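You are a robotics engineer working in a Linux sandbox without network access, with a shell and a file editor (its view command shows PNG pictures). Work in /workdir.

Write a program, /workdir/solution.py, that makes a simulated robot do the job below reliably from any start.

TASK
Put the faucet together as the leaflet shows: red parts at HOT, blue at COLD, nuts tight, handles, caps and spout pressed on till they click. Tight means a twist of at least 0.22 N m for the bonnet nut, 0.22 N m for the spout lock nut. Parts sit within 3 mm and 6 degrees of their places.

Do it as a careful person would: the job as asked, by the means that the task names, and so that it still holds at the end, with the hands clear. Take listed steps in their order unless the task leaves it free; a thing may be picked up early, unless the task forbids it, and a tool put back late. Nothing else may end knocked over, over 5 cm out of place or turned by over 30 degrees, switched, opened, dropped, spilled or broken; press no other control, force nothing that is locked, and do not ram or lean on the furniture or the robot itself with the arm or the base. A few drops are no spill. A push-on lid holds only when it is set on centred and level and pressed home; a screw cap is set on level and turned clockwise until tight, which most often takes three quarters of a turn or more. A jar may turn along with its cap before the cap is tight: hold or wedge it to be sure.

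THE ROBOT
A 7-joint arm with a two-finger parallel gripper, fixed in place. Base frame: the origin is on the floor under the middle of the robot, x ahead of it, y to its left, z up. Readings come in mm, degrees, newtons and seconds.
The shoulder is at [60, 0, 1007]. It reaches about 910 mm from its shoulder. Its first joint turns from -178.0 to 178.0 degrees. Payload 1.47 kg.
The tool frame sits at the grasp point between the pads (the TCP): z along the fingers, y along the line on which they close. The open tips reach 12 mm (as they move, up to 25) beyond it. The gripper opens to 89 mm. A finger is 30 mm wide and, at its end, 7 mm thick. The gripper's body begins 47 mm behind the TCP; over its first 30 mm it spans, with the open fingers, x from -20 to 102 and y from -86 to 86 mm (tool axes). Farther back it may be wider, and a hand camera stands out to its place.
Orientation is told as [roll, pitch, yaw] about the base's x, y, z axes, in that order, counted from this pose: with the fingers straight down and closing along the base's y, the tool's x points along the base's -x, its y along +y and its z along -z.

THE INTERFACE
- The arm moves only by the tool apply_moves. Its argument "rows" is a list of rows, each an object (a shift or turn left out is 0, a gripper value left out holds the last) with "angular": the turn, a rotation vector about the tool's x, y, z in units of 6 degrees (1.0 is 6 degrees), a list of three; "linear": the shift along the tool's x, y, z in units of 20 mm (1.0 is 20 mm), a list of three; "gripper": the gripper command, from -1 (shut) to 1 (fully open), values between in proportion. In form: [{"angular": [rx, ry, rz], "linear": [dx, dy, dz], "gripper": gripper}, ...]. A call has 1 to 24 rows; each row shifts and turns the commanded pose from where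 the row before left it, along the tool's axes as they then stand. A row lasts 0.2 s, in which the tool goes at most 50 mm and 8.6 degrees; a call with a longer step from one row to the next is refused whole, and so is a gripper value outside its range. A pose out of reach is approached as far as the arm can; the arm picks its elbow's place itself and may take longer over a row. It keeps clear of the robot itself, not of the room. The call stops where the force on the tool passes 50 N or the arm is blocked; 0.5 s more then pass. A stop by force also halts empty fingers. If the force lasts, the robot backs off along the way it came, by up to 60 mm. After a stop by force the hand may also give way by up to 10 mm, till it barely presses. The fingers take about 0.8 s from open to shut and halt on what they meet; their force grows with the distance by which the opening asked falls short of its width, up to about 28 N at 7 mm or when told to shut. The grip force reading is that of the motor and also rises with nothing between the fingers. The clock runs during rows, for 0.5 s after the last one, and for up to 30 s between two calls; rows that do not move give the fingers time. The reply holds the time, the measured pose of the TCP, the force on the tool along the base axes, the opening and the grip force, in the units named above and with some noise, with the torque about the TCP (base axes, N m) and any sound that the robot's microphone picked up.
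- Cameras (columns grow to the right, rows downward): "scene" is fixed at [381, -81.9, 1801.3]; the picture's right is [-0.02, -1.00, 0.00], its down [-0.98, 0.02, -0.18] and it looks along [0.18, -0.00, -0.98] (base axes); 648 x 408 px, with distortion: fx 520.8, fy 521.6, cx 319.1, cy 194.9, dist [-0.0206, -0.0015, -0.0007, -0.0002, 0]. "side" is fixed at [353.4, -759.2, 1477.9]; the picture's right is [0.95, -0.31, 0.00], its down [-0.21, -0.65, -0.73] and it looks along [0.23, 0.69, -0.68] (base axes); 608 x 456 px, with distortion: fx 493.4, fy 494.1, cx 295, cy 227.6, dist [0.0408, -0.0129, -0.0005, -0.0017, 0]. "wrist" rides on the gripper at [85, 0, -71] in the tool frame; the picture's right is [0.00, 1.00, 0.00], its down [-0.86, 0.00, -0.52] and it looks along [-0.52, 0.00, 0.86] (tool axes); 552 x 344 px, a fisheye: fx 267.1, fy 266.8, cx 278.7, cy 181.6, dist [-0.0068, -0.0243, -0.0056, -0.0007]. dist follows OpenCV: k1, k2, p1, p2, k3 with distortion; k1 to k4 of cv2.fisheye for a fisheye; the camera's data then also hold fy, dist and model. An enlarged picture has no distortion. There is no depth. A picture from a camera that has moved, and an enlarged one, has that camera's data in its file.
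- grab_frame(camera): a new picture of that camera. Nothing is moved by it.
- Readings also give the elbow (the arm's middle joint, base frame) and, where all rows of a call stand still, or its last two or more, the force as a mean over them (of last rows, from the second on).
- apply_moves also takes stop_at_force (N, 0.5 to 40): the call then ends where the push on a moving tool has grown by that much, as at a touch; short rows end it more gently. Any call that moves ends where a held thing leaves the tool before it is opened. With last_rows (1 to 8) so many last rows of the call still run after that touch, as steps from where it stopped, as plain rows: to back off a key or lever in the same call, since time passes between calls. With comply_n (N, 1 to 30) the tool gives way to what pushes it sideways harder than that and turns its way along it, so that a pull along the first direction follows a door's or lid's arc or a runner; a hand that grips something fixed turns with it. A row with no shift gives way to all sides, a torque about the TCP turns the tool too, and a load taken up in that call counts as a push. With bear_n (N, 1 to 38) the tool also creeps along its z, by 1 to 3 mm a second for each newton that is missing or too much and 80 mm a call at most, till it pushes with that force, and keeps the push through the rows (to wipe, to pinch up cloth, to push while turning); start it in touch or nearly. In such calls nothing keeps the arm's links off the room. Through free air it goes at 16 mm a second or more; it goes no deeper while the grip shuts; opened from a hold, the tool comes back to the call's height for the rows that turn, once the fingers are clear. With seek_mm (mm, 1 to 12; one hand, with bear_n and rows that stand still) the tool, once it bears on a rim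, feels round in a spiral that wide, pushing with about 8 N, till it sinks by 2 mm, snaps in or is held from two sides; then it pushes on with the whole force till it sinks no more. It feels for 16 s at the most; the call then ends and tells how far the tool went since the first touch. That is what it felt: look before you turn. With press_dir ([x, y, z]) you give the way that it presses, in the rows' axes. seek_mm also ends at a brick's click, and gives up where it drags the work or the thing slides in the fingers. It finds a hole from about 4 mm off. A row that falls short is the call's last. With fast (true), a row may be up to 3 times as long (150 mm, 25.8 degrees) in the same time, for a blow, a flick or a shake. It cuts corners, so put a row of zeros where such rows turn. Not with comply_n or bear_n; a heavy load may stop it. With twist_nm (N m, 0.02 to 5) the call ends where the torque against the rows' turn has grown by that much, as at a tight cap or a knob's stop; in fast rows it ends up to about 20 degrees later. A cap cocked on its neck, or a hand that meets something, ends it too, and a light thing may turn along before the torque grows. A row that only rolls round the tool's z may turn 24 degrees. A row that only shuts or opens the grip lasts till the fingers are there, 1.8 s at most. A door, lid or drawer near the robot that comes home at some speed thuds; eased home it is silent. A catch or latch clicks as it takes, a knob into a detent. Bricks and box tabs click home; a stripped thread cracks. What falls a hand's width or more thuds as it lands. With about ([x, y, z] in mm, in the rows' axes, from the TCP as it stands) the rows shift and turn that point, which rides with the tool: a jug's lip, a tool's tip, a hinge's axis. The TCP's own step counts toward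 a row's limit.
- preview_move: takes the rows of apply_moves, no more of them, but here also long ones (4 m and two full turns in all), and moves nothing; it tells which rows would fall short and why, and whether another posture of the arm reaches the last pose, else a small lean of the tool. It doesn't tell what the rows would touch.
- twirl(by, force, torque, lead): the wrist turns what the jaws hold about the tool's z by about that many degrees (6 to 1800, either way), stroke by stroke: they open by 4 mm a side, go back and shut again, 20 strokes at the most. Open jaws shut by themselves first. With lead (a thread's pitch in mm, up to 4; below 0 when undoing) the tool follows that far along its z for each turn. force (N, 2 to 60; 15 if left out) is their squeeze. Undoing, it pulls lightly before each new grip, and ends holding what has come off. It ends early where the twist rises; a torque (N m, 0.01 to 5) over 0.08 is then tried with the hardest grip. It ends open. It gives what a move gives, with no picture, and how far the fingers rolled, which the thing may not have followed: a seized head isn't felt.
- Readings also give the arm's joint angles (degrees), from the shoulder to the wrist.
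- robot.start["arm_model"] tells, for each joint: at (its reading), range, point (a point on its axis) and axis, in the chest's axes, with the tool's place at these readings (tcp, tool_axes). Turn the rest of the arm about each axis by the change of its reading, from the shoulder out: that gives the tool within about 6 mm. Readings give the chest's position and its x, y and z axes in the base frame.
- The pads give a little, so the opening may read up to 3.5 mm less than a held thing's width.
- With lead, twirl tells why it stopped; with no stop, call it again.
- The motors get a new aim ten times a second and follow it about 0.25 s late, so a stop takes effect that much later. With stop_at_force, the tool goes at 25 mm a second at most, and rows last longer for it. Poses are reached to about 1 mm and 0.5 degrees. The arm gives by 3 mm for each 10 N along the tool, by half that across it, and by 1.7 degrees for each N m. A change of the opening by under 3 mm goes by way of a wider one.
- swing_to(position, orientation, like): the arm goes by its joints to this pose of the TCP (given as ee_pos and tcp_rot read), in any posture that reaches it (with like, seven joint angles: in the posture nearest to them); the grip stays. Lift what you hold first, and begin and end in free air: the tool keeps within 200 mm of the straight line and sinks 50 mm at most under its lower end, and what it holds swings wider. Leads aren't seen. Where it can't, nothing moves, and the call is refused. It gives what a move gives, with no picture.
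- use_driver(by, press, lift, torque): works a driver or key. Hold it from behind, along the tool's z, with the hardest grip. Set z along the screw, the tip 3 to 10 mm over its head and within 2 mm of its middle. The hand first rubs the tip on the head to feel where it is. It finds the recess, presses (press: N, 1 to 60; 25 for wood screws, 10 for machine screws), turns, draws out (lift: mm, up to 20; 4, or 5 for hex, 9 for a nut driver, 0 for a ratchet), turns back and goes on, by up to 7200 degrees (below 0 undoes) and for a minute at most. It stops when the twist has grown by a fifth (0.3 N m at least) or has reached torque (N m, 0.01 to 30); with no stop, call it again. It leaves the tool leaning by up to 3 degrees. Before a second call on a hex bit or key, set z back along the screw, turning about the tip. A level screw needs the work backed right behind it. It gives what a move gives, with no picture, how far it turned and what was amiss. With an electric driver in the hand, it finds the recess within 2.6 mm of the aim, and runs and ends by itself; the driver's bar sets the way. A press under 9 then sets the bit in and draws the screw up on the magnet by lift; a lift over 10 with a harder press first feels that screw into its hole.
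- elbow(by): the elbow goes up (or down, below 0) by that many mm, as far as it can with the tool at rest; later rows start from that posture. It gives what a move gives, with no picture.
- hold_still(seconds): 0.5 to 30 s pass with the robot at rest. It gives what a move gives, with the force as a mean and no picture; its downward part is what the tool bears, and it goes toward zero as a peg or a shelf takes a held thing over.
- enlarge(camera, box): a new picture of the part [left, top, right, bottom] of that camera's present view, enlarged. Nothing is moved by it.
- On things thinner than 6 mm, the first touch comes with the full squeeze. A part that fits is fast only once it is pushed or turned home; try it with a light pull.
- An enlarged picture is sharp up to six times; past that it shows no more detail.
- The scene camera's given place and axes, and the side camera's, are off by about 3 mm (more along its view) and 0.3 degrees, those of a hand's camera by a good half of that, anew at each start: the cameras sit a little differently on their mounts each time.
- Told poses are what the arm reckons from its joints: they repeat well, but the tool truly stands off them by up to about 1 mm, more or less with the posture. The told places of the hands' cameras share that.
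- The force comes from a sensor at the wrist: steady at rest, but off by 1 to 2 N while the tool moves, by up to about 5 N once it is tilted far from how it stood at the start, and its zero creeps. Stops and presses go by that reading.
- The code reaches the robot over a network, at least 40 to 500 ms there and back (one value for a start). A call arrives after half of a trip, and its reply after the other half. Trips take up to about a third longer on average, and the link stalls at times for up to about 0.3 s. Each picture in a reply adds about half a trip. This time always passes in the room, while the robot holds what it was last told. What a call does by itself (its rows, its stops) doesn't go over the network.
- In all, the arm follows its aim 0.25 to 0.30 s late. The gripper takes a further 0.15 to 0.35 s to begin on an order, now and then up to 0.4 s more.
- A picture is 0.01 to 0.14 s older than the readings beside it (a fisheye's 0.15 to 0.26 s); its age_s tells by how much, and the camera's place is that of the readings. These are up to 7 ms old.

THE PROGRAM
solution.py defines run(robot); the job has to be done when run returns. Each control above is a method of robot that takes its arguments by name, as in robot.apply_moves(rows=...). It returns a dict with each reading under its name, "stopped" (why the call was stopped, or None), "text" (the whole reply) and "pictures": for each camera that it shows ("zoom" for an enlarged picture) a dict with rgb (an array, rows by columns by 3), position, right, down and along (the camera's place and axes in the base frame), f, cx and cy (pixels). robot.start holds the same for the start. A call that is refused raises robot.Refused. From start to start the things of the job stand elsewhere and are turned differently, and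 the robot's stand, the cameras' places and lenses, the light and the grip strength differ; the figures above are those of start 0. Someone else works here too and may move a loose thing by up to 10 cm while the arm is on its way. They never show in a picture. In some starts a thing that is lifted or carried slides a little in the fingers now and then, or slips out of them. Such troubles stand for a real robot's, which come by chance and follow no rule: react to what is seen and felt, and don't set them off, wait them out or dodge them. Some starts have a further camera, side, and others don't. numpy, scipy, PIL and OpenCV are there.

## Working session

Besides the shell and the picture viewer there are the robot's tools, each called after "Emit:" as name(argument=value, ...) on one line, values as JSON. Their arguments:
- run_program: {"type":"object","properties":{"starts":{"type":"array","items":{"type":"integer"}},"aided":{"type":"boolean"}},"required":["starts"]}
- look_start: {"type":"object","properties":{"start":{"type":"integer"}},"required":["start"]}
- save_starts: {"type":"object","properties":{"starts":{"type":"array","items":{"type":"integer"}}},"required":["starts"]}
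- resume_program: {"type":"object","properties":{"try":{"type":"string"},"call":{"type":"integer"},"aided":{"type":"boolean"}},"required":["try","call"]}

Start 0 reads:
clock: 0.0
ee_pos: [386.4, -60.9, 1061.2]
tcp_rot: [0.1, 0.0, 0.0]
ft_force: [0.0, 0.0, 0.0]
ft_torque: [0.0, 0.0, 0.0]
opening: 88.8
finger_force: 0.0
joint angles: [63.2, -52.6, -46.7, 125.5, -35.4, 95.3, -153.3]
elbow: [-0.9, -205.0, 1214.2]
chest position: [0.0, 0.1, 1007.1]
chest axes: [[1.0, -0.0004, 0.0], [0.0004, 1.0, 0.0], [0.0, 0.0, 1.0]]
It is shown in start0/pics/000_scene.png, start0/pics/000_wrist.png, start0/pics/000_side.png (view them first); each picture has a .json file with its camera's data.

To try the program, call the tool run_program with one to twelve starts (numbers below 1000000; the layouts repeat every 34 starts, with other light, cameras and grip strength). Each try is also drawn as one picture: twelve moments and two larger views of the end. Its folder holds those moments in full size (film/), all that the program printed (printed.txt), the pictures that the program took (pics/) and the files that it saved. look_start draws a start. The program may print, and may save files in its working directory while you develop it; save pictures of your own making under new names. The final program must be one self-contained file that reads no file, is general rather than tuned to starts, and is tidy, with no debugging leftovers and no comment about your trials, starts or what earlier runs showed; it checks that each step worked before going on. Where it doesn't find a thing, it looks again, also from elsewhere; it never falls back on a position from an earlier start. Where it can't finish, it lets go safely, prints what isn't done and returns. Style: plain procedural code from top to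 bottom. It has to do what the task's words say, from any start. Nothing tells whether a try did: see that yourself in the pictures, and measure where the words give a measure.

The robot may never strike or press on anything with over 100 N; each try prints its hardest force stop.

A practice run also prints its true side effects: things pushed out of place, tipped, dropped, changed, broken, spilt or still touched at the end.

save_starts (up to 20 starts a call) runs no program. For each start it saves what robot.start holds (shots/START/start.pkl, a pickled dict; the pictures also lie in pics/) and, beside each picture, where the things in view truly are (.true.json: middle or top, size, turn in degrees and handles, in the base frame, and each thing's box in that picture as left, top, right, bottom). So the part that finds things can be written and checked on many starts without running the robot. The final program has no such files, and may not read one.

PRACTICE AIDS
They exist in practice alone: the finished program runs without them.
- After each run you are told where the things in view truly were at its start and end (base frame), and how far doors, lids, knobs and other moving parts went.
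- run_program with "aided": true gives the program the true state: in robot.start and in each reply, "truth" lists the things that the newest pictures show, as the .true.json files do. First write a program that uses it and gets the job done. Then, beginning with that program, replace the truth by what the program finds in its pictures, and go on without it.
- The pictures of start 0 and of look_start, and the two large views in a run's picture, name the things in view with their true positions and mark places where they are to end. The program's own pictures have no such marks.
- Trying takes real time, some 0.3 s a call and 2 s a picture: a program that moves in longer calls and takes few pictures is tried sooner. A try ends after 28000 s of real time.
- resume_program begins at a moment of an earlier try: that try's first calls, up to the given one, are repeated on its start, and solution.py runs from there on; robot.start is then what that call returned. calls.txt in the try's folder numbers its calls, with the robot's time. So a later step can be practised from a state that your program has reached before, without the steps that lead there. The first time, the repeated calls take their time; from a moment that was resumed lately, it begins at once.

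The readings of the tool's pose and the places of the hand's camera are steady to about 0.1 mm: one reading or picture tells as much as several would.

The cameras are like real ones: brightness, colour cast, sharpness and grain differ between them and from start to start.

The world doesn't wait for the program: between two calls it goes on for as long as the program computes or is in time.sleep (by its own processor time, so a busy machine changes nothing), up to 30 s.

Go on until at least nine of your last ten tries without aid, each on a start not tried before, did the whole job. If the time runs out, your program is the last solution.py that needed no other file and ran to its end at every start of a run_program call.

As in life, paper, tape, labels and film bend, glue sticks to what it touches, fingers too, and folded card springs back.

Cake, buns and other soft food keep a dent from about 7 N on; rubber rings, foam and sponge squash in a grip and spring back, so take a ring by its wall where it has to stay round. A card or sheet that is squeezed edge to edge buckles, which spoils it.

```bash
cd /workdir; ls -laR . | head -50; for f in start0/pics/*.json; do echo $f; cat $f; echo; done; nproc; python3 --version
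```

```text
.:
total 16
drwxr-xr-x  4 agent agent 4096 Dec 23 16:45 .
drwxr-xr-x 22 root  root  4096 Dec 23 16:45 ..
drwxr-xr-x  2 agent agent 4096 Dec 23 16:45 pics
drwxr-xr-x  3 agent agent 4096 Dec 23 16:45 start0

./pics:
total 8
drwxr-xr-x 2 agent agent 4096 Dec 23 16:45 .
drwxr-xr-x 4 agent agent 4096 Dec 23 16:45 ..

./start0:
total 12
drwxr-xr-x 3 agent agent 4096 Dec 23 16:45 .
drwxr-xr-x 4 agent agent 4096 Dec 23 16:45 ..
drwxr-xr-x 2 agent agent 4096 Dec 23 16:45 pics

./start0/pics:
total 1132
drwxr-xr-x 2 agent agent   4096 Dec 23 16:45 .
drwxr-xr-x 3 agent agent   4096 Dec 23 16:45 ..
-rw-r--r-- 1 agent agent    277 Jan  1  1970 000_scene.json
-rw-r--r-- 1 agent agent 367789 Jan  1  1970 000_scene.png
-rw-r--r-- 1 agent agent    277 Jan  1  1970 000_side.json
-rw-r--r-- 1 agent agent 473105 Jan  1  1970 000_side.png
-rw-r--r-- 1 agent agent    273 Jan  1  1970 000_wrist.json
-rw-r--r-- 1 agent agent 292464 Jan  1  1970 000_wrist.png
start0/pics/000_scene.json
{"position": [381.0, -81.9, 1801.3], "right": [-0.0223, -0.9998, 0.0], "down": [-0.9832, 0.0219, -0.1812], "along": [0.1811, -0.004, -0.9835], "f": 520.8, "cx": 319.1, "cy": 194.9, "fy": 521.6, "dist": [-0.0206, -0.0015, -0.0007, -0.0002, 0], "model": "radial", "age_s": 0.032}
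start0/pics/000_side.json
{"position": [353.4, -759.2, 1477.9], "right": [0.9506, -0.3104, 0.0], "down": [-0.2119, -0.6488, -0.7308], "along": [0.2269, 0.6947, -0.6825], "f": 493.4, "cx": 295.0, "cy": 227.6, "fy": 494.1, "dist": [0.0408, -0.0129, -0.0005, -0.0017, 0], "model": "radial", "age_s": 0.032}
start0/pics/000_wrist.json
{"position": [301.6, -59.5, 1130.6], "right": [0.0009, 1.0, 0.0002], "down": [0.8562, -0.0009, 0.5167], "along": [0.5167, -0.0003, -0.8562], "f": 267.1, "cx": 278.7, "cy": 181.6, "fy": 266.8, "dist": [-0.0068, -0.0243, -0.0056, -0.0007], "model": "fisheye", "age_s": 0.195}
2
Python 3.13.15
```

View /workdir/start0/pics/000_scene.png

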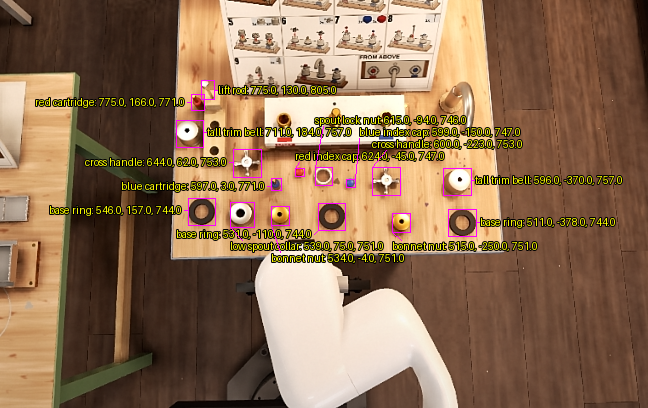

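View /workdir/start0/pics/000_wrist.png

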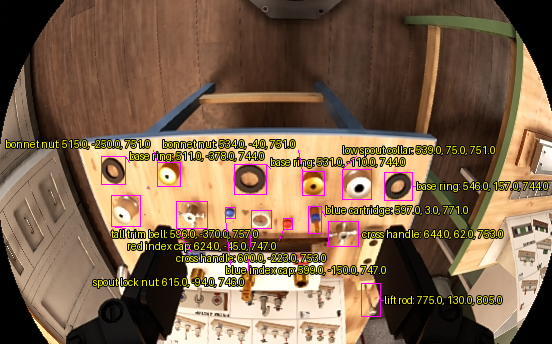

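View /workdir/start0/pics/000_side.png

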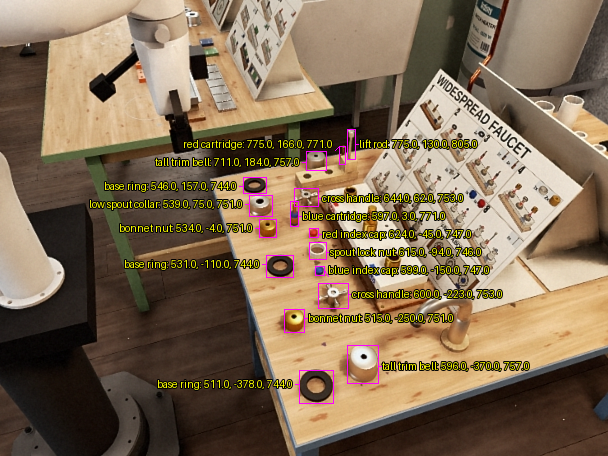

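Emit:
save_starts(starts=[0,1,2,3,4,5,6,7,8,9,10,11,12,13,14,15,16,17,18,19])

```text
shots/0: start.pkl, pics/000_scene.true.json, pics/000_wrist.true.json, pics/000_side.true.json
shots/1: start.pkl, pics/000_scene.true.json, pics/000_wrist.true.json, pics/000_side.true.json
shots/2: start.pkl, pics/000_scene.true.json, pics/000_wrist.true.json, pics/000_side.true.json
shots/3: start.pkl, pics/000_scene.true.json, pics/000_wrist.true.json, pics/000_side.true.json
shots/4: start.pkl, pics/000_scene.true.json, pics/000_wrist.true.json, pics/000_side.true.json
shots/5: start.pkl, pics/000_scene.true.json, pics/000_wrist.true.json, pics/000_side.true.json
shots/6: start.pkl, pics/000_scene.true.json, pics/000_wrist.true.json, pics/000_side.true.json
shots/7: start.pkl, pics/000_scene.true.json, pics/000_wrist.true.json, pics/000_side.true.json
shots/8: start.pkl, pics/000_scene.true.json, pics/000_wrist.true.json, pics/000_side.true.json
shots/9: start.pkl, pics/000_scene.true.json, pics/000_wrist.true.json, pics/000_side.true.json
shots/10: start.pkl, pics/000_scene.true.json, pics/000_wrist.true.json, pics/000_side.true.json
shots/11: start.pkl, pics/000_scene.true.json, pics/000_wrist.true.json, pics/000_side.true.json
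shots/12: start.pkl, pics/000_scene.true.json, pics/000_wrist.true.json, pics/000_side.true.json
shots/13: start.pkl, pics/000_scene.true.json, pics/000_wrist.true.json, pics/000_side.true.json
shots/14: start.pkl, pics/000_scene.true.json, pics/000_wrist.true.json, pics/000_side.true.json
shots/15: start.pkl, pics/000_scene.true.json, pics/000_wrist.true.json, pics/000_side.true.json
shots/16: start.pkl, pics/000_scene.true.json, pics/000_wrist.true.json, pics/000_side.true.json
shots/17: start.pkl, pics/000_scene.true.json, pics/000_wrist.true.json, pics/000_side.true.json
shots/18: start.pkl, pics/000_scene.true.json, pics/000_wrist.true.json, pics/000_side.true.json
shots/19: start.pkl, pics/000_scene.true.json, pics/000_wrist.true.json, pics/000_side.true.json
```

```bash
cd /workdir; cat > solution.py <<'E'
import numpy as np, pickle
from PIL import Image
def run(robot):
    s=robot.start
    print({k:v for k,v in s.items() if k!='pictures'})
    for cam,boxes in (("scene",[[215,0,330,95],[325,0,440,95],[255,85,410,160],[170,70,290,170],[420,70,500,150],[180,140,340,240],[320,140,490,240]]),("side",[[360,60,480,200],[430,90,570,230],[370,170,520,320],[320,170,440,320],[290,120,380,220],[400,270,490,360]])):
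        for b in boxes:
            r=robot.enlarge(camera=cam,box=b)
            print({k:(v if k!='rgb' else v.shape) for k,v in r['pictures']['zoom'].items()})
    print({k:v for k,v in r.items() if k!='pictures'})
E
```

```text
(no output)
```

Emit:
run_program(starts=[0], aided=true)

```text
start 0: the program ran to its end; ended at 3 s after 13 calls; force stops 0; side effects: none; picture: runs/002_start0/film.png
truly, at the start (base frame, mm): base ring middle [546.0, 157.0, 744.0], turned 176.0 degrees; base ring middle [531.0, -110.0, 744.0], turned 157.0 degrees; base ring middle [511.0, -378.0, 744.0], turned -83.0 degrees; red cartridge middle [775.0, 166.0, 771.0], turned -51.0 degrees; tall trim bell middle [711.0, 184.0, 757.0], turned 176.0 degrees; blue cartridge middle [597.0, 3.0, 771.0], turned -56.0 degrees; tall trim bell middle [596.0, -370.0, 757.0], turned -165.0 degrees; low spout collar middle [539.0, 75.0, 751.0], turned 132.0 degrees; lift rod middle [775.0, 130.0, 805.0], turned -90.0 degrees; bonnet nut middle [534.0, -4.0, 751.0], turned 22.0 degrees; cross handle middle [644.0, 62.0, 753.0], turned -177.0 degrees; red index cap middle [624.0, -45.0, 747.0], turned -93.0 degrees; bonnet nut middle [515.0, -250.0, 751.0], turned 155.0 degrees; cross handle middle [600.0, -223.0, 753.0], turned -1.0 degrees; blue index cap middle [599.0, -150.0, 747.0], turned -21.0 degrees; spout lock nut middle [615.0, -94.0, 746.0], turned 163.0 degrees
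truly, at the end (base frame, mm): base ring middle [546.0, 157.0, 744.0], turned 176.0 degrees; base ring middle [531.0, -110.0, 744.0], turned 157.0 degrees; base ring middle [511.0, -378.0, 744.0], turned -83.0 degrees; red cartridge middle [775.0, 166.0, 771.0], turned -51.0 degrees; tall trim bell middle [711.0, 184.0, 757.0], turned 176.0 degrees; blue cartridge middle [597.0, 3.0, 771.0], turned -56.0 degrees; tall trim bell middle [596.0, -370.0, 757.0], turned -165.0 degrees; low spout collar middle [539.0, 75.0, 751.0], turned 132.0 degrees; lift rod middle [775.0, 130.0, 805.0], turned -90.0 degrees; bonnet nut middle [534.0, -4.0, 751.0], turned 22.0 degrees; cross handle middle [644.0, 62.0, 753.0], turned -177.0 degrees; red index cap middle [624.0, -45.0, 747.0], turned -93.0 degrees; bonnet nut middle [515.0, -250.0, 751.0], turned 155.0 degrees; cross handle middle [600.0, -223.0, 753.0], turned -1.0 degrees; blue index cap middle [599.0, -150.0, 747.0], turned -21.0 degrees; spout lock nut middle [615.0, -94.0, 746.0], turned 163.0 degrees
 -0.6825]), 'f': 2503.1, 'cx': -454.2, 'cy': -214.0, 'age_s': 0.037, 'rgb': (454, 608, 3)}
{'stopped': None, 'text': '5.07 times; it has an f, cx and cy of its own', '5.07 times; it has an f, cx and cy of its own': '', 'truth': [{'name': 'base ring', 'centre': [546.0, 157.0, 744.0], 'size': [54.0, 54.0, 8.0], 'yaw': 176.0, 'tilt': 0, 'foot_top_z': [740.0, 748.0]}, {'name': 'base ring', 'centre': [531.0, -110.0, 744.0], 'size': [54.0, 54.0, 8.0], 'yaw': 157.0, 'tilt': 0, 'foot_top_z': [740.0, 748.0]}, {'name': 'base ring', 'centre': [511.0, -378.0, 744.0], 'size': [54.0, 54.0, 8.0], 'yaw': -83.0, 'tilt': 0, 'foot_top_z': [740.0, 748.0]}, {'name': 'red cartridge', 'centre': [775.0, 166.0, 771.0], 'size': [18.0, 18.0, 62.0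], 'yaw': -51.0, 'tilt': 0, 'foot_top_z': [740.0, 802.0]}, {'name': 'tall trim bell', 'centre': [711.0, 184.0, 757.0], 'size': [52.0, 52.0, 35.0], 'yaw': 176.0, 'tilt': 0, 'foot_top_z': [740.0, 775.0]}, {'name': 'blue cartridge', 'centre': [597.0, 3.0, 771.0], 'size': [18.0, 18.0, 62.0], 'yaw': -56.0, 'tilt': 0, 'foot_top_z': [740.0, 802.0]}, {'name': 'tall trim bell', 'centre': [596.0, -370.0, 757.0], 'size': [52.0, 52.0, 35.0], 'yaw': -165.0, 'tilt': 0, 'foot_top_z': [740.0, 775.0]}, {'name': 'low spout collar', 'centre': [539.0, 75.0, 751.0], 'size': [52.0, 52.0, 22.0], 'yaw': 132.0, 'tilt': 0, 'foot_top_z': [740.0, 762.0]}, {'name': 'lift rod', 'centre': [775.0, 130.0, 805.0], 'size': [15.0, 15.0, 122.0], 'yaw': -90.0, 'tilt': 0, 'foot_top_z': [744.0, 866.0]}, {'name': 'bonnet nut', 'centre': [534.0, -4.0, 751.0], 'size': [36.0, 36.0, 22.0], 'yaw': 22.0, 'tilt': 0, 'foot_top_z': [740.0, 762.0]}, {'name': 'cross handle', 'centre': [644.0, 62.0, 753.0], 'size': [56.0, 56.0, 26.0], 'yaw': -177.0, 'tilt': 0, 'foot_top_z': [740.0, 766.0]}, {'name': 'red index cap', 'centre': [624.0, -45.0, 747.0], 'size': [18.0, 18.0, 14.0], 'yaw': -93.0, 'tilt': 0, 'foot_top_z': [740.0, 754.0]}, {'name': 'bonnet nut', 'centre': [515.0, -250.0, 751.0], 'size': [36.0, 36.0, 22.0], 'yaw': 155.0, 'tilt': 0, 'foot_top_z': [740.0, 762.0]}, {'name': 'cross handle', 'centre': [600.0, -223.0, 753.0], 'size': [56.0, 56.0, 26.0], 'yaw': -1.0, 'tilt': 0, 'foot_top_z': [740.0, 766.0]}, {'name': 'blue index cap', 'centre': [599.0, -150.0, 747.0], 'size': [18.0, 18.0, 14.0], 'yaw': -21.0, 'tilt': 0, 'foot_top_z': [740.0, 754.0]}, {'name': 'spout lock nut', 'centre': [615.0, -94.0, 746.0], 'size': [36.0, 36.0, 12.0], 'yaw': 163.0, 'tilt': 0, 'foot_top_z': [740.0, 752.0]}]}
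```

```bash
cd /workdir; ls -R runs/002_start0; head -c 5000 runs/002_start0/printed.txt; cat runs/002_start0/calls.txt; cat shots/0/pics/000_scene.true.json | head -c 3000; ls runs pics
```

```text
runs/002_start0:
calls.txt
film
film.png
pics
printed.txt
solution.py

runs/002_start0/film:
00_0s.png
01_0s.png
02_0s.png
03_0s.png
04_0s.png
05_0s.png
06_3s.png
07_3s.png
08_3s.png
09_3s.png
10_3s.png
11_3s.png

runs/002_start0/pics:
000_scene.json
000_scene.png
000_side.json
000_side.png
000_wrist.json
000_wrist.png
001_zoom.json
001_zoom.png
002_zoom.json
002_zoom.png
003_zoom.json
003_zoom.png
004_zoom.json
004_zoom.png
005_zoom.json
005_zoom.png
006_zoom.json
006_zoom.png
007_zoom.json
007_zoom.png
008_zoom.json
008_zoom.png
009_zoom.json
009_zoom.png
010_zoom.json
010_zoom.png
011_zoom.json
011_zoom.png
012_zoom.json
012_zoom.png
013_zoom.json
013_zoom.png
{'stopped': None, 'text': 'clock: 0.0\nee_pos: [386.4, -60.9, 1061.2]\ntcp_rot: [0.1, 0.0, 0.0]\nft_force: [0.0, 0.0, 0.0]\nft_torque: [0.0, 0.0, 0.0]\nopening: 88.8\nfinger_force: 0.0\njoint angles: [63.2, -52.6, -46.7, 125.5, -35.4, 95.3, -153.3]\nelbow: [-0.9, -205.0, 1214.2]\nchest position: [0.0, 0.1, 1007.1]\nchest axes: [[1.0, -0.0004, 0.0], [0.0004, 1.0, 0.0], [0.0, 0.0, 1.0]]', 'clock': 0.0, 'ee_pos': [386.4, -60.9, 1061.2], 'tcp_rot': [0.1, 0.0, 0.0], 'ft_force': [0.0, 0.0, 0.0], 'ft_torque': [0.0, 0.0, 0.0], 'opening': 88.8, 'finger_force': 0.0, 'joint angles': [63.2, -52.6, -46.7, 125.5, -35.4, 95.3, -153.3], 'elbow': [-0.9, -205.0, 1214.2], 'chest position': [0.0, 0.1, 1007.1], 'chest axes': [[1.0, -0.0004, 0.0], [0.0004, 1.0, 0.0], [0.0, 0.0, 1.0]], 'truth': [{'name': 'base ring', 'centre': [546.0, 157.0, 744.0], 'size': [54.0, 54.0, 8.0], 'yaw': 176.0, 'tilt': 0, 'foot_top_z': [740.0, 748.0]}, {'name':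 'base ring', 'centre': [531.0, -110.0, 744.0], 'size': [54.0, 54.0, 8.0], 'yaw': 157.0, 'tilt': 0, 'foot_top_z': [740.0, 748.0]}, {'name': 'base ring', 'centre': [511.0, -378.0, 744.0], 'size': [54.0, 54.0, 8.0], 'yaw': -83.0, 'tilt': 0, 'foot_top_z': [740.0, 748.0]}, {'name': 'red cartridge', 'centre': [775.0, 166.0, 771.0], 'size': [18.0, 18.0, 62.0], 'yaw': -51.0, 'tilt': 0, 'foot_top_z': [740.0, 802.0]}, {'name': 'tall trim bell', 'centre': [711.0, 184.0, 757.0], 'size': [52.0, 52.0, 35.0], 'yaw': 176.0, 'tilt': 0, 'foot_top_z': [740.0, 775.0]}, {'name': 'blue cartridge', 'centre': [597.0, 3.0, 771.0], 'size': [18.0, 18.0, 62.0], 'yaw': -56.0, 'tilt': 0, 'foot_top_z': [740.0, 802.0]}, {'name': 'tall trim bell', 'centre': [596.0, -370.0, 757.0], 'size': [52.0, 52.0, 35.0], 'yaw': -165.0, 'tilt': 0, 'foot_top_z': [740.0, 775.0]}, {'name': 'low spout collar', 'centre': [539.0, 75.0, 751.0], 'size': [52.0, 52.0, 22.0], 'yaw': 132.0, 'tilt': 0, 'foot_top_z': [740.0, 762.0]}, {'name': 'lift rod', 'centre': [775.0, 130.0, 805.0], 'size': [15.0, 15.0, 122.0], 'yaw': -90.0, 'tilt': 0, 'foot_top_z': [744.0, 866.0]}, {'name': 'bonnet nut', 'centre': [534.0, -4.0, 751.0], 'size': [36.0, 36.0, 22.0], 'yaw': 22.0, 'tilt': 0, 'foot_top_z': [740.0, 762.0]}, {'name': 'cross handle', 'centre': [644.0, 62.0, 753.0], 'size': [56.0, 56.0, 26.0], 'yaw': -177.0, 'tilt': 0, 'foot_top_z': [740.0, 766.0]}, {'name': 'red index cap', 'centre': [624.0, -45.0, 747.0], 'size': [18.0, 18.0, 14.0], 'yaw': -93.0, 'tilt': 0, 'foot_top_z': [740.0, 754.0]}, {'name': 'bonnet nut', 'centre': [515.0, -250.0, 751.0], 'size': [36.0, 36.0, 22.0], 'yaw': 155.0, 'tilt': 0, 'foot_top_z': [740.0, 762.0]}, {'name': 'cross handle', 'centre': [600.0, -223.0, 753.0], 'size': [56.0, 56.0, 26.0], 'yaw': -1.0, 'tilt':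 0, 'foot_top_z': [740.0, 766.0]}, {'name': 'blue index cap', 'centre': [599.0, -150.0, 747.0], 'size': [18.0, 18.0, 14.0], 'yaw': -21.0, 'tilt': 0, 'foot_top_z': [740.0, 754.0]}, {'name': 'spout lock nut', 'centre': [615.0, -94.0, 746.0], 'size': [36.0, 36.0, 12.0], 'yaw': 163.0, 'tilt': 0, 'foot_top_z': [740.0, 752.0]}], 'arm_model': {'at': [63.18, -52.6, -46.68, 125.46, -35.41, 95.25, -153.34], 'range': [[-175.0, 175.0], [-116.0, 118.0], [-175.0, 175.0], [-3.0, 181.0], [-175.0, 175.0], [-95.0, 178.0], [-175.0, 175.0]], 'point': [[60.0, 0.0, 0.0], [60.0, 0.0, 0.0], [-45.0, -207.7, 178.0], [-1.0, -205.4, 206.6], [318.8, -95.2, 300.8], [318.8, -95.2, 300.8], [386.6, -60.9, 203.8]], 'axis': [[0.0, 0.0, 1.0], [-0.8925, 0.4511, 0.0], [-0.3583, -0.7089, 0.6074], [-0.4129, 0.7039, 0.578], [0.8899, 0.4469, 0.0915], [-0.4489, 0.8936, 0.0012], [-0.0006, 0.0011, -1.0]], 'slides': [False, False, False, False, False, False, False], 'tcp': [386.6, -60.8, 54.0], 'tool_axes': [[-1.0, -0.0003, 0.0006], [-0.0003, 1.0, 0.0011], [-0.0006, 0.0011, -1.0]]}}
{'position': array([ 381. ,  -81.9, 1801.3]), 'right': array([-0.0223, -0.9998,  0.    ]), 'down': array([-0.9832,  0.0219, -0.1812]), 'along': array([ 0.1811, -0.004 , -0.9835]), 'f': 2241.2, 'cx': 525.2, 'cy': 839.8, 'age_s': 0.032, 'rgb': (411, 648, 3)}
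{'position': array([ 381. ,  -81.9, 1801.3]), 'right': array([-0.0223, -0.9998,  0.    ]), 'down': array([-0.9832,  0.0219, -0.1812]), 'along': array([ 0.1811, -0.004 , -0.9835]), 'f': 2239.2, 'cx': 50.4, 'cy': 839.5, 'age_s': 0.052, 'rgb': (411, 648, 3)}
{'position': array([ 381. ,  -81.9, 1801.3]), 'right': array([-0.0223, -0.9998,  0.    ]), 'down': array([-0.9832,  0.0219, -0.1812]), 'along': array([ 0.1811, -0.004 , -0.9835]), 'f': 2174.6, 'cx': 267.7, 'cy': 507.3, 'age_s': 0.029, 'rgb': (411, 648, 3)}
{'position': array([ 381. ,  -81.9, 1801.3]), 'right': array([-0.0223, -0.9998,  0.    ]), 'down': array([-0.9832,  0.0219, -0.1812]), 'along': array([ 0.1811, -0.004 , -0.9835]), 'f': 2136.2, 'cx': 690.1, 'cy': 512.6, 'age_s': 0.04, 'rgb': (411, 648, 3)}
{'position': array([ 381. ,  -81.9, 1801.3]), 'right': array([-0.0223, -0.9998,  0.    ]), 'down': array([-0.9832,  0.0219, -0.1812]), 'along': array([ 0.1811, -0.004 , -0.9835]), 'f': 2665.1 0.1 s enlarge
2 0.3 s enlarge
3 0.5 s enlarge
4 0.7 s enlarge
5 1.0 s enlarge
6 1.2 s enlarge
7 1.4 s enlarge
8 1.6 s enlarge
9 1.8 s enlarge
10 2.0 s enlarge
11 2.3 s enlarge
12 2.5 s enlarge
13 2.7 s enlarge
{"time_s": 0.0, "things": [{"name": "base ring", "centre": [546.0, 157.0, 744.0], "size": [54.0, 54.0, 8.0], "yaw": 176.0, "tilt": 0, "foot_top_z": [740.0, 748.0], "box": [188, 198, 215, 225]}, {"name": "base ring", "centre": [531.0, -110.0, 744.0], "size": [54.0, 54.0, 8.0], "yaw": 157.0, "tilt": 0, "foot_top_z": [740.0, 748.0], "box": [318, 203, 345, 230]}, {"name": "base ring", "centre": [511.0, -378.0, 744.0], "size": [54.0, 54.0, 8.0], "yaw": -83.0, "tilt": 0, "foot_top_z": [740.0, 748.0], "box": [448, 209, 476, 236]}, {"name": "red cartridge", "centre": [775.0, 166.0, 771.0], "size": [18.0, 18.0, 62.0], "yaw": -51.0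, "tilt": 0, "foot_top_z": [740.0, 802.0], "box": [191, 94, 204, 110]}, {"name": "tall trim bell", "centre": [711.0, 184.0, 757.0], "size": [52.0, 52.0, 35.0], "yaw": 176.0, "tilt": 0, "foot_top_z": [740.0, 775.0], "box": [176, 120, 203, 147]}, {"name": "blue cartridge", "centre": [597.0, 3.0, 771.0], "size": [18.0, 18.0, 62.0], "yaw": -56.0, "tilt": 0, "foot_top_z": [740.0, 802.0], "box": [271, 178, 281, 190]}, {"name": "tall trim bell", "centre": [596.0, -370.0, 757.0], "size": [52.0, 52.0, 35.0], "yaw": -165.0, "tilt": 0, "foot_top_z": [740.0, 775.0], "box": [443, 168, 471, 195]}, {"name": "low spout collar", "centre": [539.0, 75.0, 751.0], "size": [52.0, 52.0, 22.0], "yaw": 132.0, "tilt": 0, "foot_top_z": [740.0, 762.0], "box": [230, 202, 254, 227]}, {"name": "lift rod", "centre": [775.0, 130.0, 805.0], "size": [15.0, 15.0, 122.0], "yaw": -90.0, "tilt": 0, "foot_top_z": [744.0, 866.0], "box": [201, 80, 214, 99]}, {"name": "bonnet nut", "centre": [534.0, -4.0, 751.0], "size": [36.0, 36.0, 22.0], "yaw": 22.0, "tilt": 0, "foot_top_z": [740.0, 762.0], "box": [271, 206, 289, 225]}, {"name": "cross handle", "centre": [644.0, 62.0, 753.0], "size": [56.0, 56.0, 26.0], "yaw": -177.0, "tilt": 0, "foot_top_z": [740.0, 766.0], "box": [233, 149, 261, 177]}, {"name": "red index cap", "centre": [624.0, -45.0, 747.0], "size": [18.0, 18.0, 14.0], "yaw": -93.0, "tilt": 0, "foot_top_z": [740.0, 754.0], "box": [295, 168, 304, 176]}, {"name": "bonnet nut", "centre": [515.0, -250.0, 751.0], "size": [36.0, 36.0, 22.0], "yaw": 155.0, "tilt": 0, "foot_top_z": [740.0, 762.0], "box": [392, 213, 410, 232]}, {"name": "cross handle", "centre": [600.0, -223.0, 753.0], "size": [56.0, 56.0, 26.0], "yaw": -1.0, "tilt": 0, "foot_top_z": [740.0, 766.0], "box": [372, 167, 400, 195]}, {"name": "blue index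 cap", "centre": [599.0, -150.0, 747.0], "size": [18.0, 18.0, 14.0], "yaw": -21.0, "tilt": 0, "foot_top_z": [740.0, 754.0], "box": [346, 179, 355, 187]}, {"name": "spout lock nut", "centre": [615.0, -94.0, 746.0], "size": [36.0, 36.0, 12.0], "yaw": 163.0, "tilt": 0, "foot_top_z": [740.0, 752.0], "box": [315, 167, 332, 185]}]}pics:

runs:
002_start0
```

View /workdir/runs/002_start0/pics/001_zoom.png

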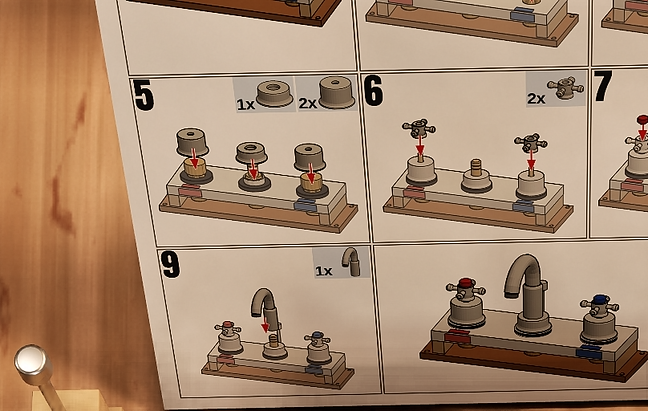

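View /workdir/runs/002_start0/pics/002_zoom.png

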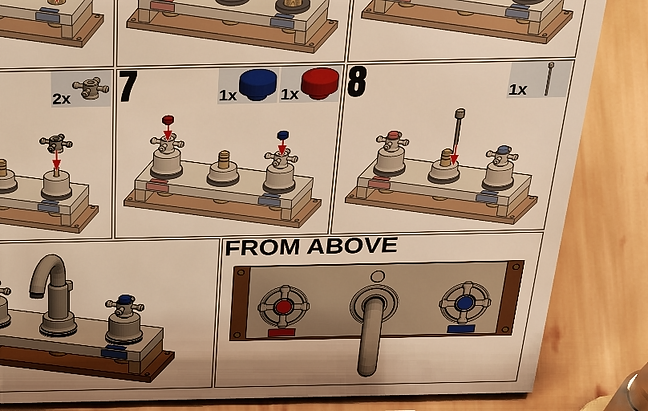

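View /workdir/runs/002_start0/pics/003_zoom.png

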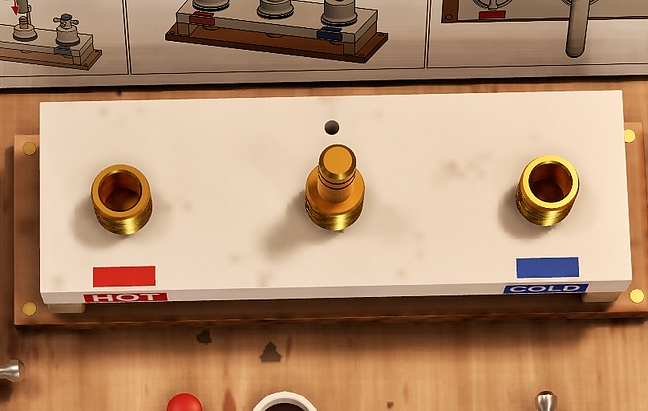

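View /workdir/runs/002_start0/pics/008_zoom.png

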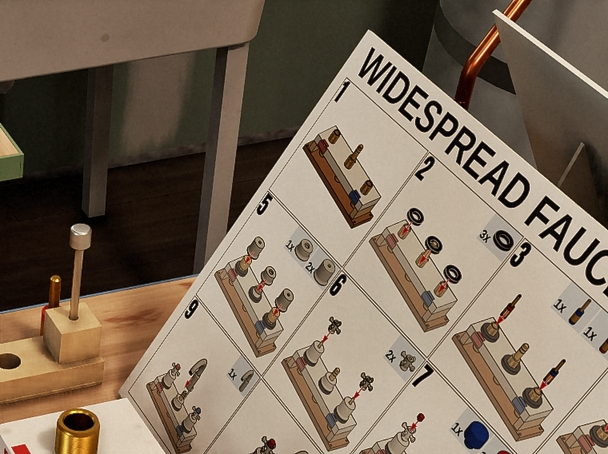

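View /workdir/runs/002_start0/pics/009_zoom.png

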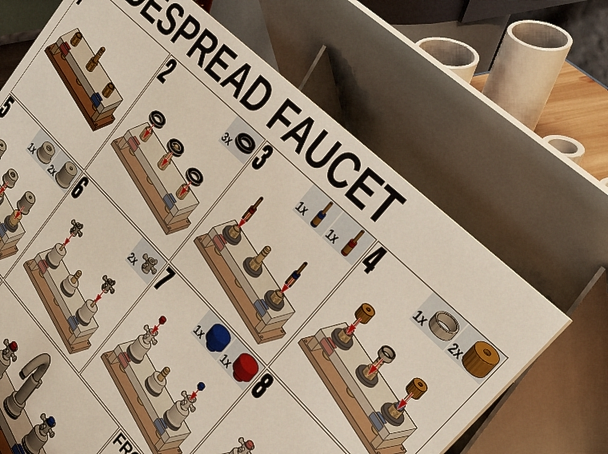

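View /workdir/runs/002_start0/pics/010_zoom.png

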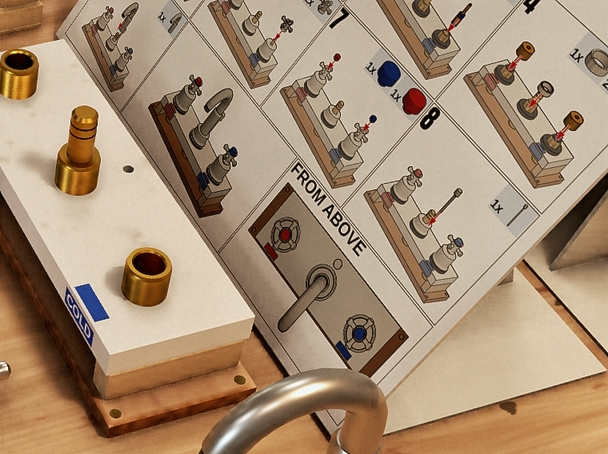

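View /workdir/runs/002_start0/pics/011_zoom.png

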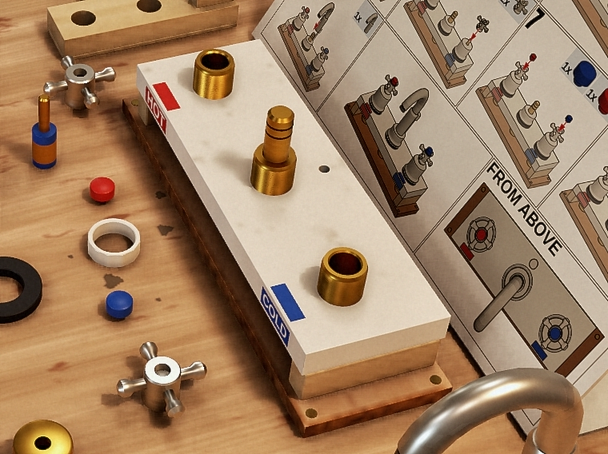

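View /workdir/runs/002_start0/film.png

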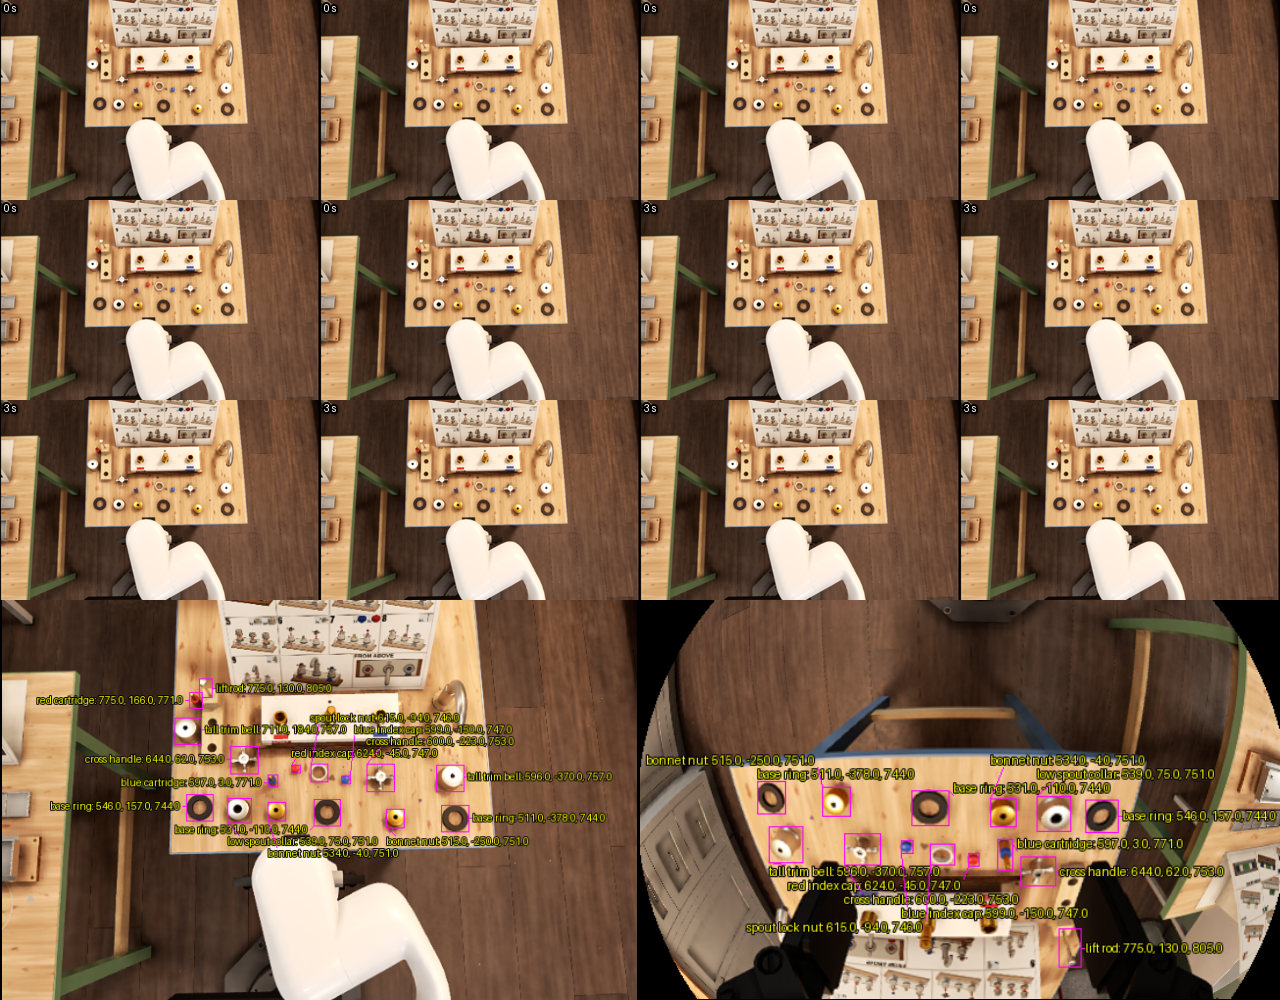

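```bash
cd /workdir; ls shots/*/pics | head -30; python3 - <<'E'
import pickle,json,numpy as np
from PIL import Image
ims=[]
for i in range(20):
    s=pickle.load(open(f'shots/{i}/start.pkl','rb'))
    p=s['pictures']
    print(i,list(p), s['ee_pos'], s['tcp_rot'], s['chest position'], s['joint angles'], p['scene']['position'], p['scene']['along'], p['scene']['f'], p['scene']['rgb'].shape, p['wrist']['rgb'].shape, p['wrist']['f'])
    ims.append(p['scene']['rgb'])
for k in range(0,20,6):
    W=Image.new('RGB',(648*2,408*3))
    for j,im in enumerate(ims[k:k+6]):
        W.paste(Image.fromarray(im),((j%2)*648,(j//2)*408))
    W.save(f'pics/ov{k}.png')
E
```

```text
shots/0/pics:
000_scene.json
000_scene.png
000_scene.true.json
000_side.json
000_side.png
000_side.true.json
000_wrist.json
000_wrist.png
000_wrist.true.json

shots/1/pics:
000_scene.json
000_scene.png
000_scene.true.json
000_side.json
000_side.png
000_side.true.json
000_wrist.json
000_wrist.png
000_wrist.true.json

shots/10/pics:
000_scene.json
000_scene.png
000_scene.true.json
000_side.json
000_side.png
000_side.true.json
000_wrist.json
0 ['scene', 'wrist', 'side'] [386.4, -60.9, 1061.2] [0.1, 0.0, 0.0] [0.0, 0.1, 1007.1] [63.2, -52.6, -46.7, 125.5, -35.4, 95.3, -153.3] [ 381.   -81.9 1801.3] [ 0.1811 -0.004  -0.9835] 520.8 (408, 648, 3) (344, 552, 3) 267.1
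1 ['scene', 'wrist', 'side'] [379.2, 100.6, 1130.2] [0.0, 0.0, -0.1] [0.0, 0.1, 1007.0] [82.2, -40.6, -40.3, 113.5, -25.2, 98.8, -134.6] [ 270.1  245.  1772.8] [ 0.2359  0.0802 -0.9685] 465.6 (408, 648, 3) (344, 552, 3) 267.1
2 ['scene', 'wrist', 'side'] [94.0, 476.4, 1056.1] [0.0, 0.0, -0.1] [-0.0, -0.1, 1007.0] [85.2, -0.4, 0.6, 102.7, 0.0, 77.7, -94.0] [ 147.    50.7 1790.2] [ 0.2134  0.2335 -0.9487] 480.7 (408, 648, 3) (344, 552, 3) 267.1
3 ['scene', 'wrist', 'side'] [222.8, 391.4, 1123.6] [0.0, 0.0, 0.0] [0.0, -0.1, 1006.9] [66.6, -9.6, 0.7, 101.5, 0.1, 88.0, -112.7] [ 371.1 -121.9 1800.7] [ 0.0479  0.3126 -0.9487] 513.3 (408, 648, 3) (344, 552, 3) 267.1
4 ['scene', 'wrist', 'side'] [205.8, 321.8, 1130.4] [0.0, 0.0, 0.0] [-0.2, -0.1, 1007.2] [65.3, -22.8, 0.3, 112.4, 0.1, 90.4, -114.5] [ 324.7   35.  1789. ] [ 0.0593  0.2155 -0.9747] 497.0 (408, 648, 3) (344, 552, 3) 267.1
5 ['scene', 'wrist', 'side'] [387.9, -55.5, 1114.6] [0.0, 0.0, 0.0] [0.1, 0.1, 1006.9] [65.5, -48.9, -43.8, 116.0, -32.1, 101.6, -154.0] [ 442.4   83.5 1772.5] [ 0.0485  0.2817 -0.9583] 538.2 (408, 648, 3) (344, 552, 3) 267.1
6 ['scene', 'wrist', 'side'] [360.0, -47.3, 1090.4] [-0.1, 0.1, -0.1] [-0.1, -0.2, 1007.0] [69.5, -59.5, -41.8, 123.4, -36.5, 104.9, -145.5] [ 578.7 -151.8 1735. ] [-0.0735  0.284  -0.956 ] 479.9 (408, 648, 3) (344, 552, 3) 267.1
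7 ['scene', 'wrist', 'side'] [270.7, 390.6, 1127.4] [0.0, 0.0, 0.1] [-0.1, 0.2, 1007.0] [60.2, -5.6, 1.3, 96.7, 0.1, 88.9, -118.5] [ 227.2 -124.1 1779.5] [ 0.2199  0.3349 -0.9162] 519.0 (408, 648, 3) (344, 552, 3) 267.1
8 ['scene', 'wrist', 'side'] [377.9, -139.1, 1090.2] [-0.4, 0.1, 0.2] [0.1, -0.1, 1006.9] [-94.3, -44.9, 45.9, 119.0, 30.3, 94.7, 124.6] [ 267.2   55.4 1859.3] [ 0.2601  0.1564 -0.9528] 554.9 (408, 648, 3) (344, 552, 3) 267.1
9 ['scene', 'wrist', 'side'] [372.7, 382.6, 1125.8] [0.0, 0.0, 0.1] [0.1, 0.1, 1006.9] [50.0, 4.6, 0.8, 85.3, -0.1, 90.1, -129.3] [ 562.3 -118.9 1729.1] [-0.0552  0.4379 -0.8973] 461.8 (408, 648, 3) (344, 552, 3) 267.1
10 ['scene', 'wrist', 'side'] [206.9, 295.8, 1139.7] [0.0, -0.1, 0.0] [-0.0, -0.0, 1006.9] [62.9, -26.6, 0.6, 113.8, 0.2, 92.8, -116.6] [ 324.9   28.7 1811.3] [ 0.1334  0.1428 -0.9807] 495.3 (408, 648, 3) (344, 552, 3) 267.1
11 ['scene', 'wrist', 'side'] [456.5, -82.5, 1138.5] [0.2, 0.0, -0.1] [0.1, 0.1, 1006.9] [-45.3, -14.6, 27.9, 102.0, 7.0, 91.0, 162.0] [  40.4   -5.  2063. ] [ 0.292   0.1733 -0.9406] 554.9 (408, 648, 3) (344, 552, 3) 267.1
12 ['scene', 'wrist', 'side'] [87.2, 425.1, 1100.5] [0.0, 0.0, 0.0] [-0.1, -0.1, 1007.0] [85.5, -9.9, 0.7, 105.7, 0.1, 84.2, -93.8] [ 317.7   52.5 1793.1] [ 0.17    0.225  -0.9594] 465.5 (408, 648, 3) (344, 552, 3) 267.1
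13 ['scene', 'wrist', 'side'] [451.9, 99.0, 1041.0] [0.0, 0.0, 0.0] [0.0, 0.0, 1007.1] [55.6, -18.4, -35.9, 119.6, -11.0, 75.8, -156.1] [ 553.5  306.9 1754.9] [-0.1743 -0.1408 -0.9746] 450.2 (408, 648, 3) (344, 552, 3) 267.1
14 ['scene', 'wrist', 'side'] [409.3, 250.1, 1040.2] [-0.1, -0.1, 0.1] [0.1, -0.1, 1007.0] [37.7, -9.7, -1.9, 115.3, -0.4, 74.4, -144.1] [ 737.8  562.2 2130.5] [-0.2177 -0.2585 -0.9411] 554.9 (408, 648, 3) (344, 552, 3) 267.1
15 ['scene', 'wrist', 'side'] [441.2, 129.6, 1146.5] [0.0, -0.1, 0.0] [-0.0, 0.0, 1007.1] [91.1, -26.7, -53.2, 99.9, -21.3, 96.4, -141.5] [ 823.4  223.9 1816.6] [-0.2562  0.0187 -0.9664] 547.4 (408, 648, 3) (344, 552, 3) 267.1
16 ['scene', 'wrist', 'side'] [391.1, 11.3, 1138.6] [0.1, -0.1, -0.1] [0.2, -0.1, 1006.9] [84.2, -51.7, -43.7, 110.8, -34.7, 107.9, -138.4] [ 125.2  283.  1731.9] [ 0.3529  0.1011 -0.9302] 475.5 (408, 648, 3) (344, 552, 3) 267.1
17 ['scene', 'wrist', 'side'] [343.8, 358.8, 1127.1] [0.0, 0.0, 0.1] [-0.1, 0.1, 1007.0] [51.0, -2.8, 0.6, 93.8, 0.0, 89.1, -128.4] [ 480.1   -2.8 1750.5] [ 0.0066  0.2357 -0.9718] 498.7 (408, 648, 3) (344, 552, 3) 267.1
18 ['scene', 'wrist', 'side'] [448.6, -166.4, 1069.7] [0.0, 0.0, 0.1] [0.1, -0.0, 1007.0] [-45.0, -11.7, 19.5, 111.8, 3.9, 79.3, 153.3] [ 456.   -35.  1783.3] [ 0.0425  0.224  -0.9737] 470.0 (408, 648, 3) (344, 552, 3) 267.1
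19 ['scene', 'wrist', 'side'] [464.7, -158.3, 1045.6] [0.1, 0.0, 0.0] [-0.0, -0.1, 1006.9] [-53.1, -10.0, 29.1, 113.3, 5.1, 75.6, 154.3] [ 383.8  116.9 1773.4] [ 0.1553  0.139  -0.978 ] 479.6 (408, 648, 3) (344, 552, 3) 267.1
```

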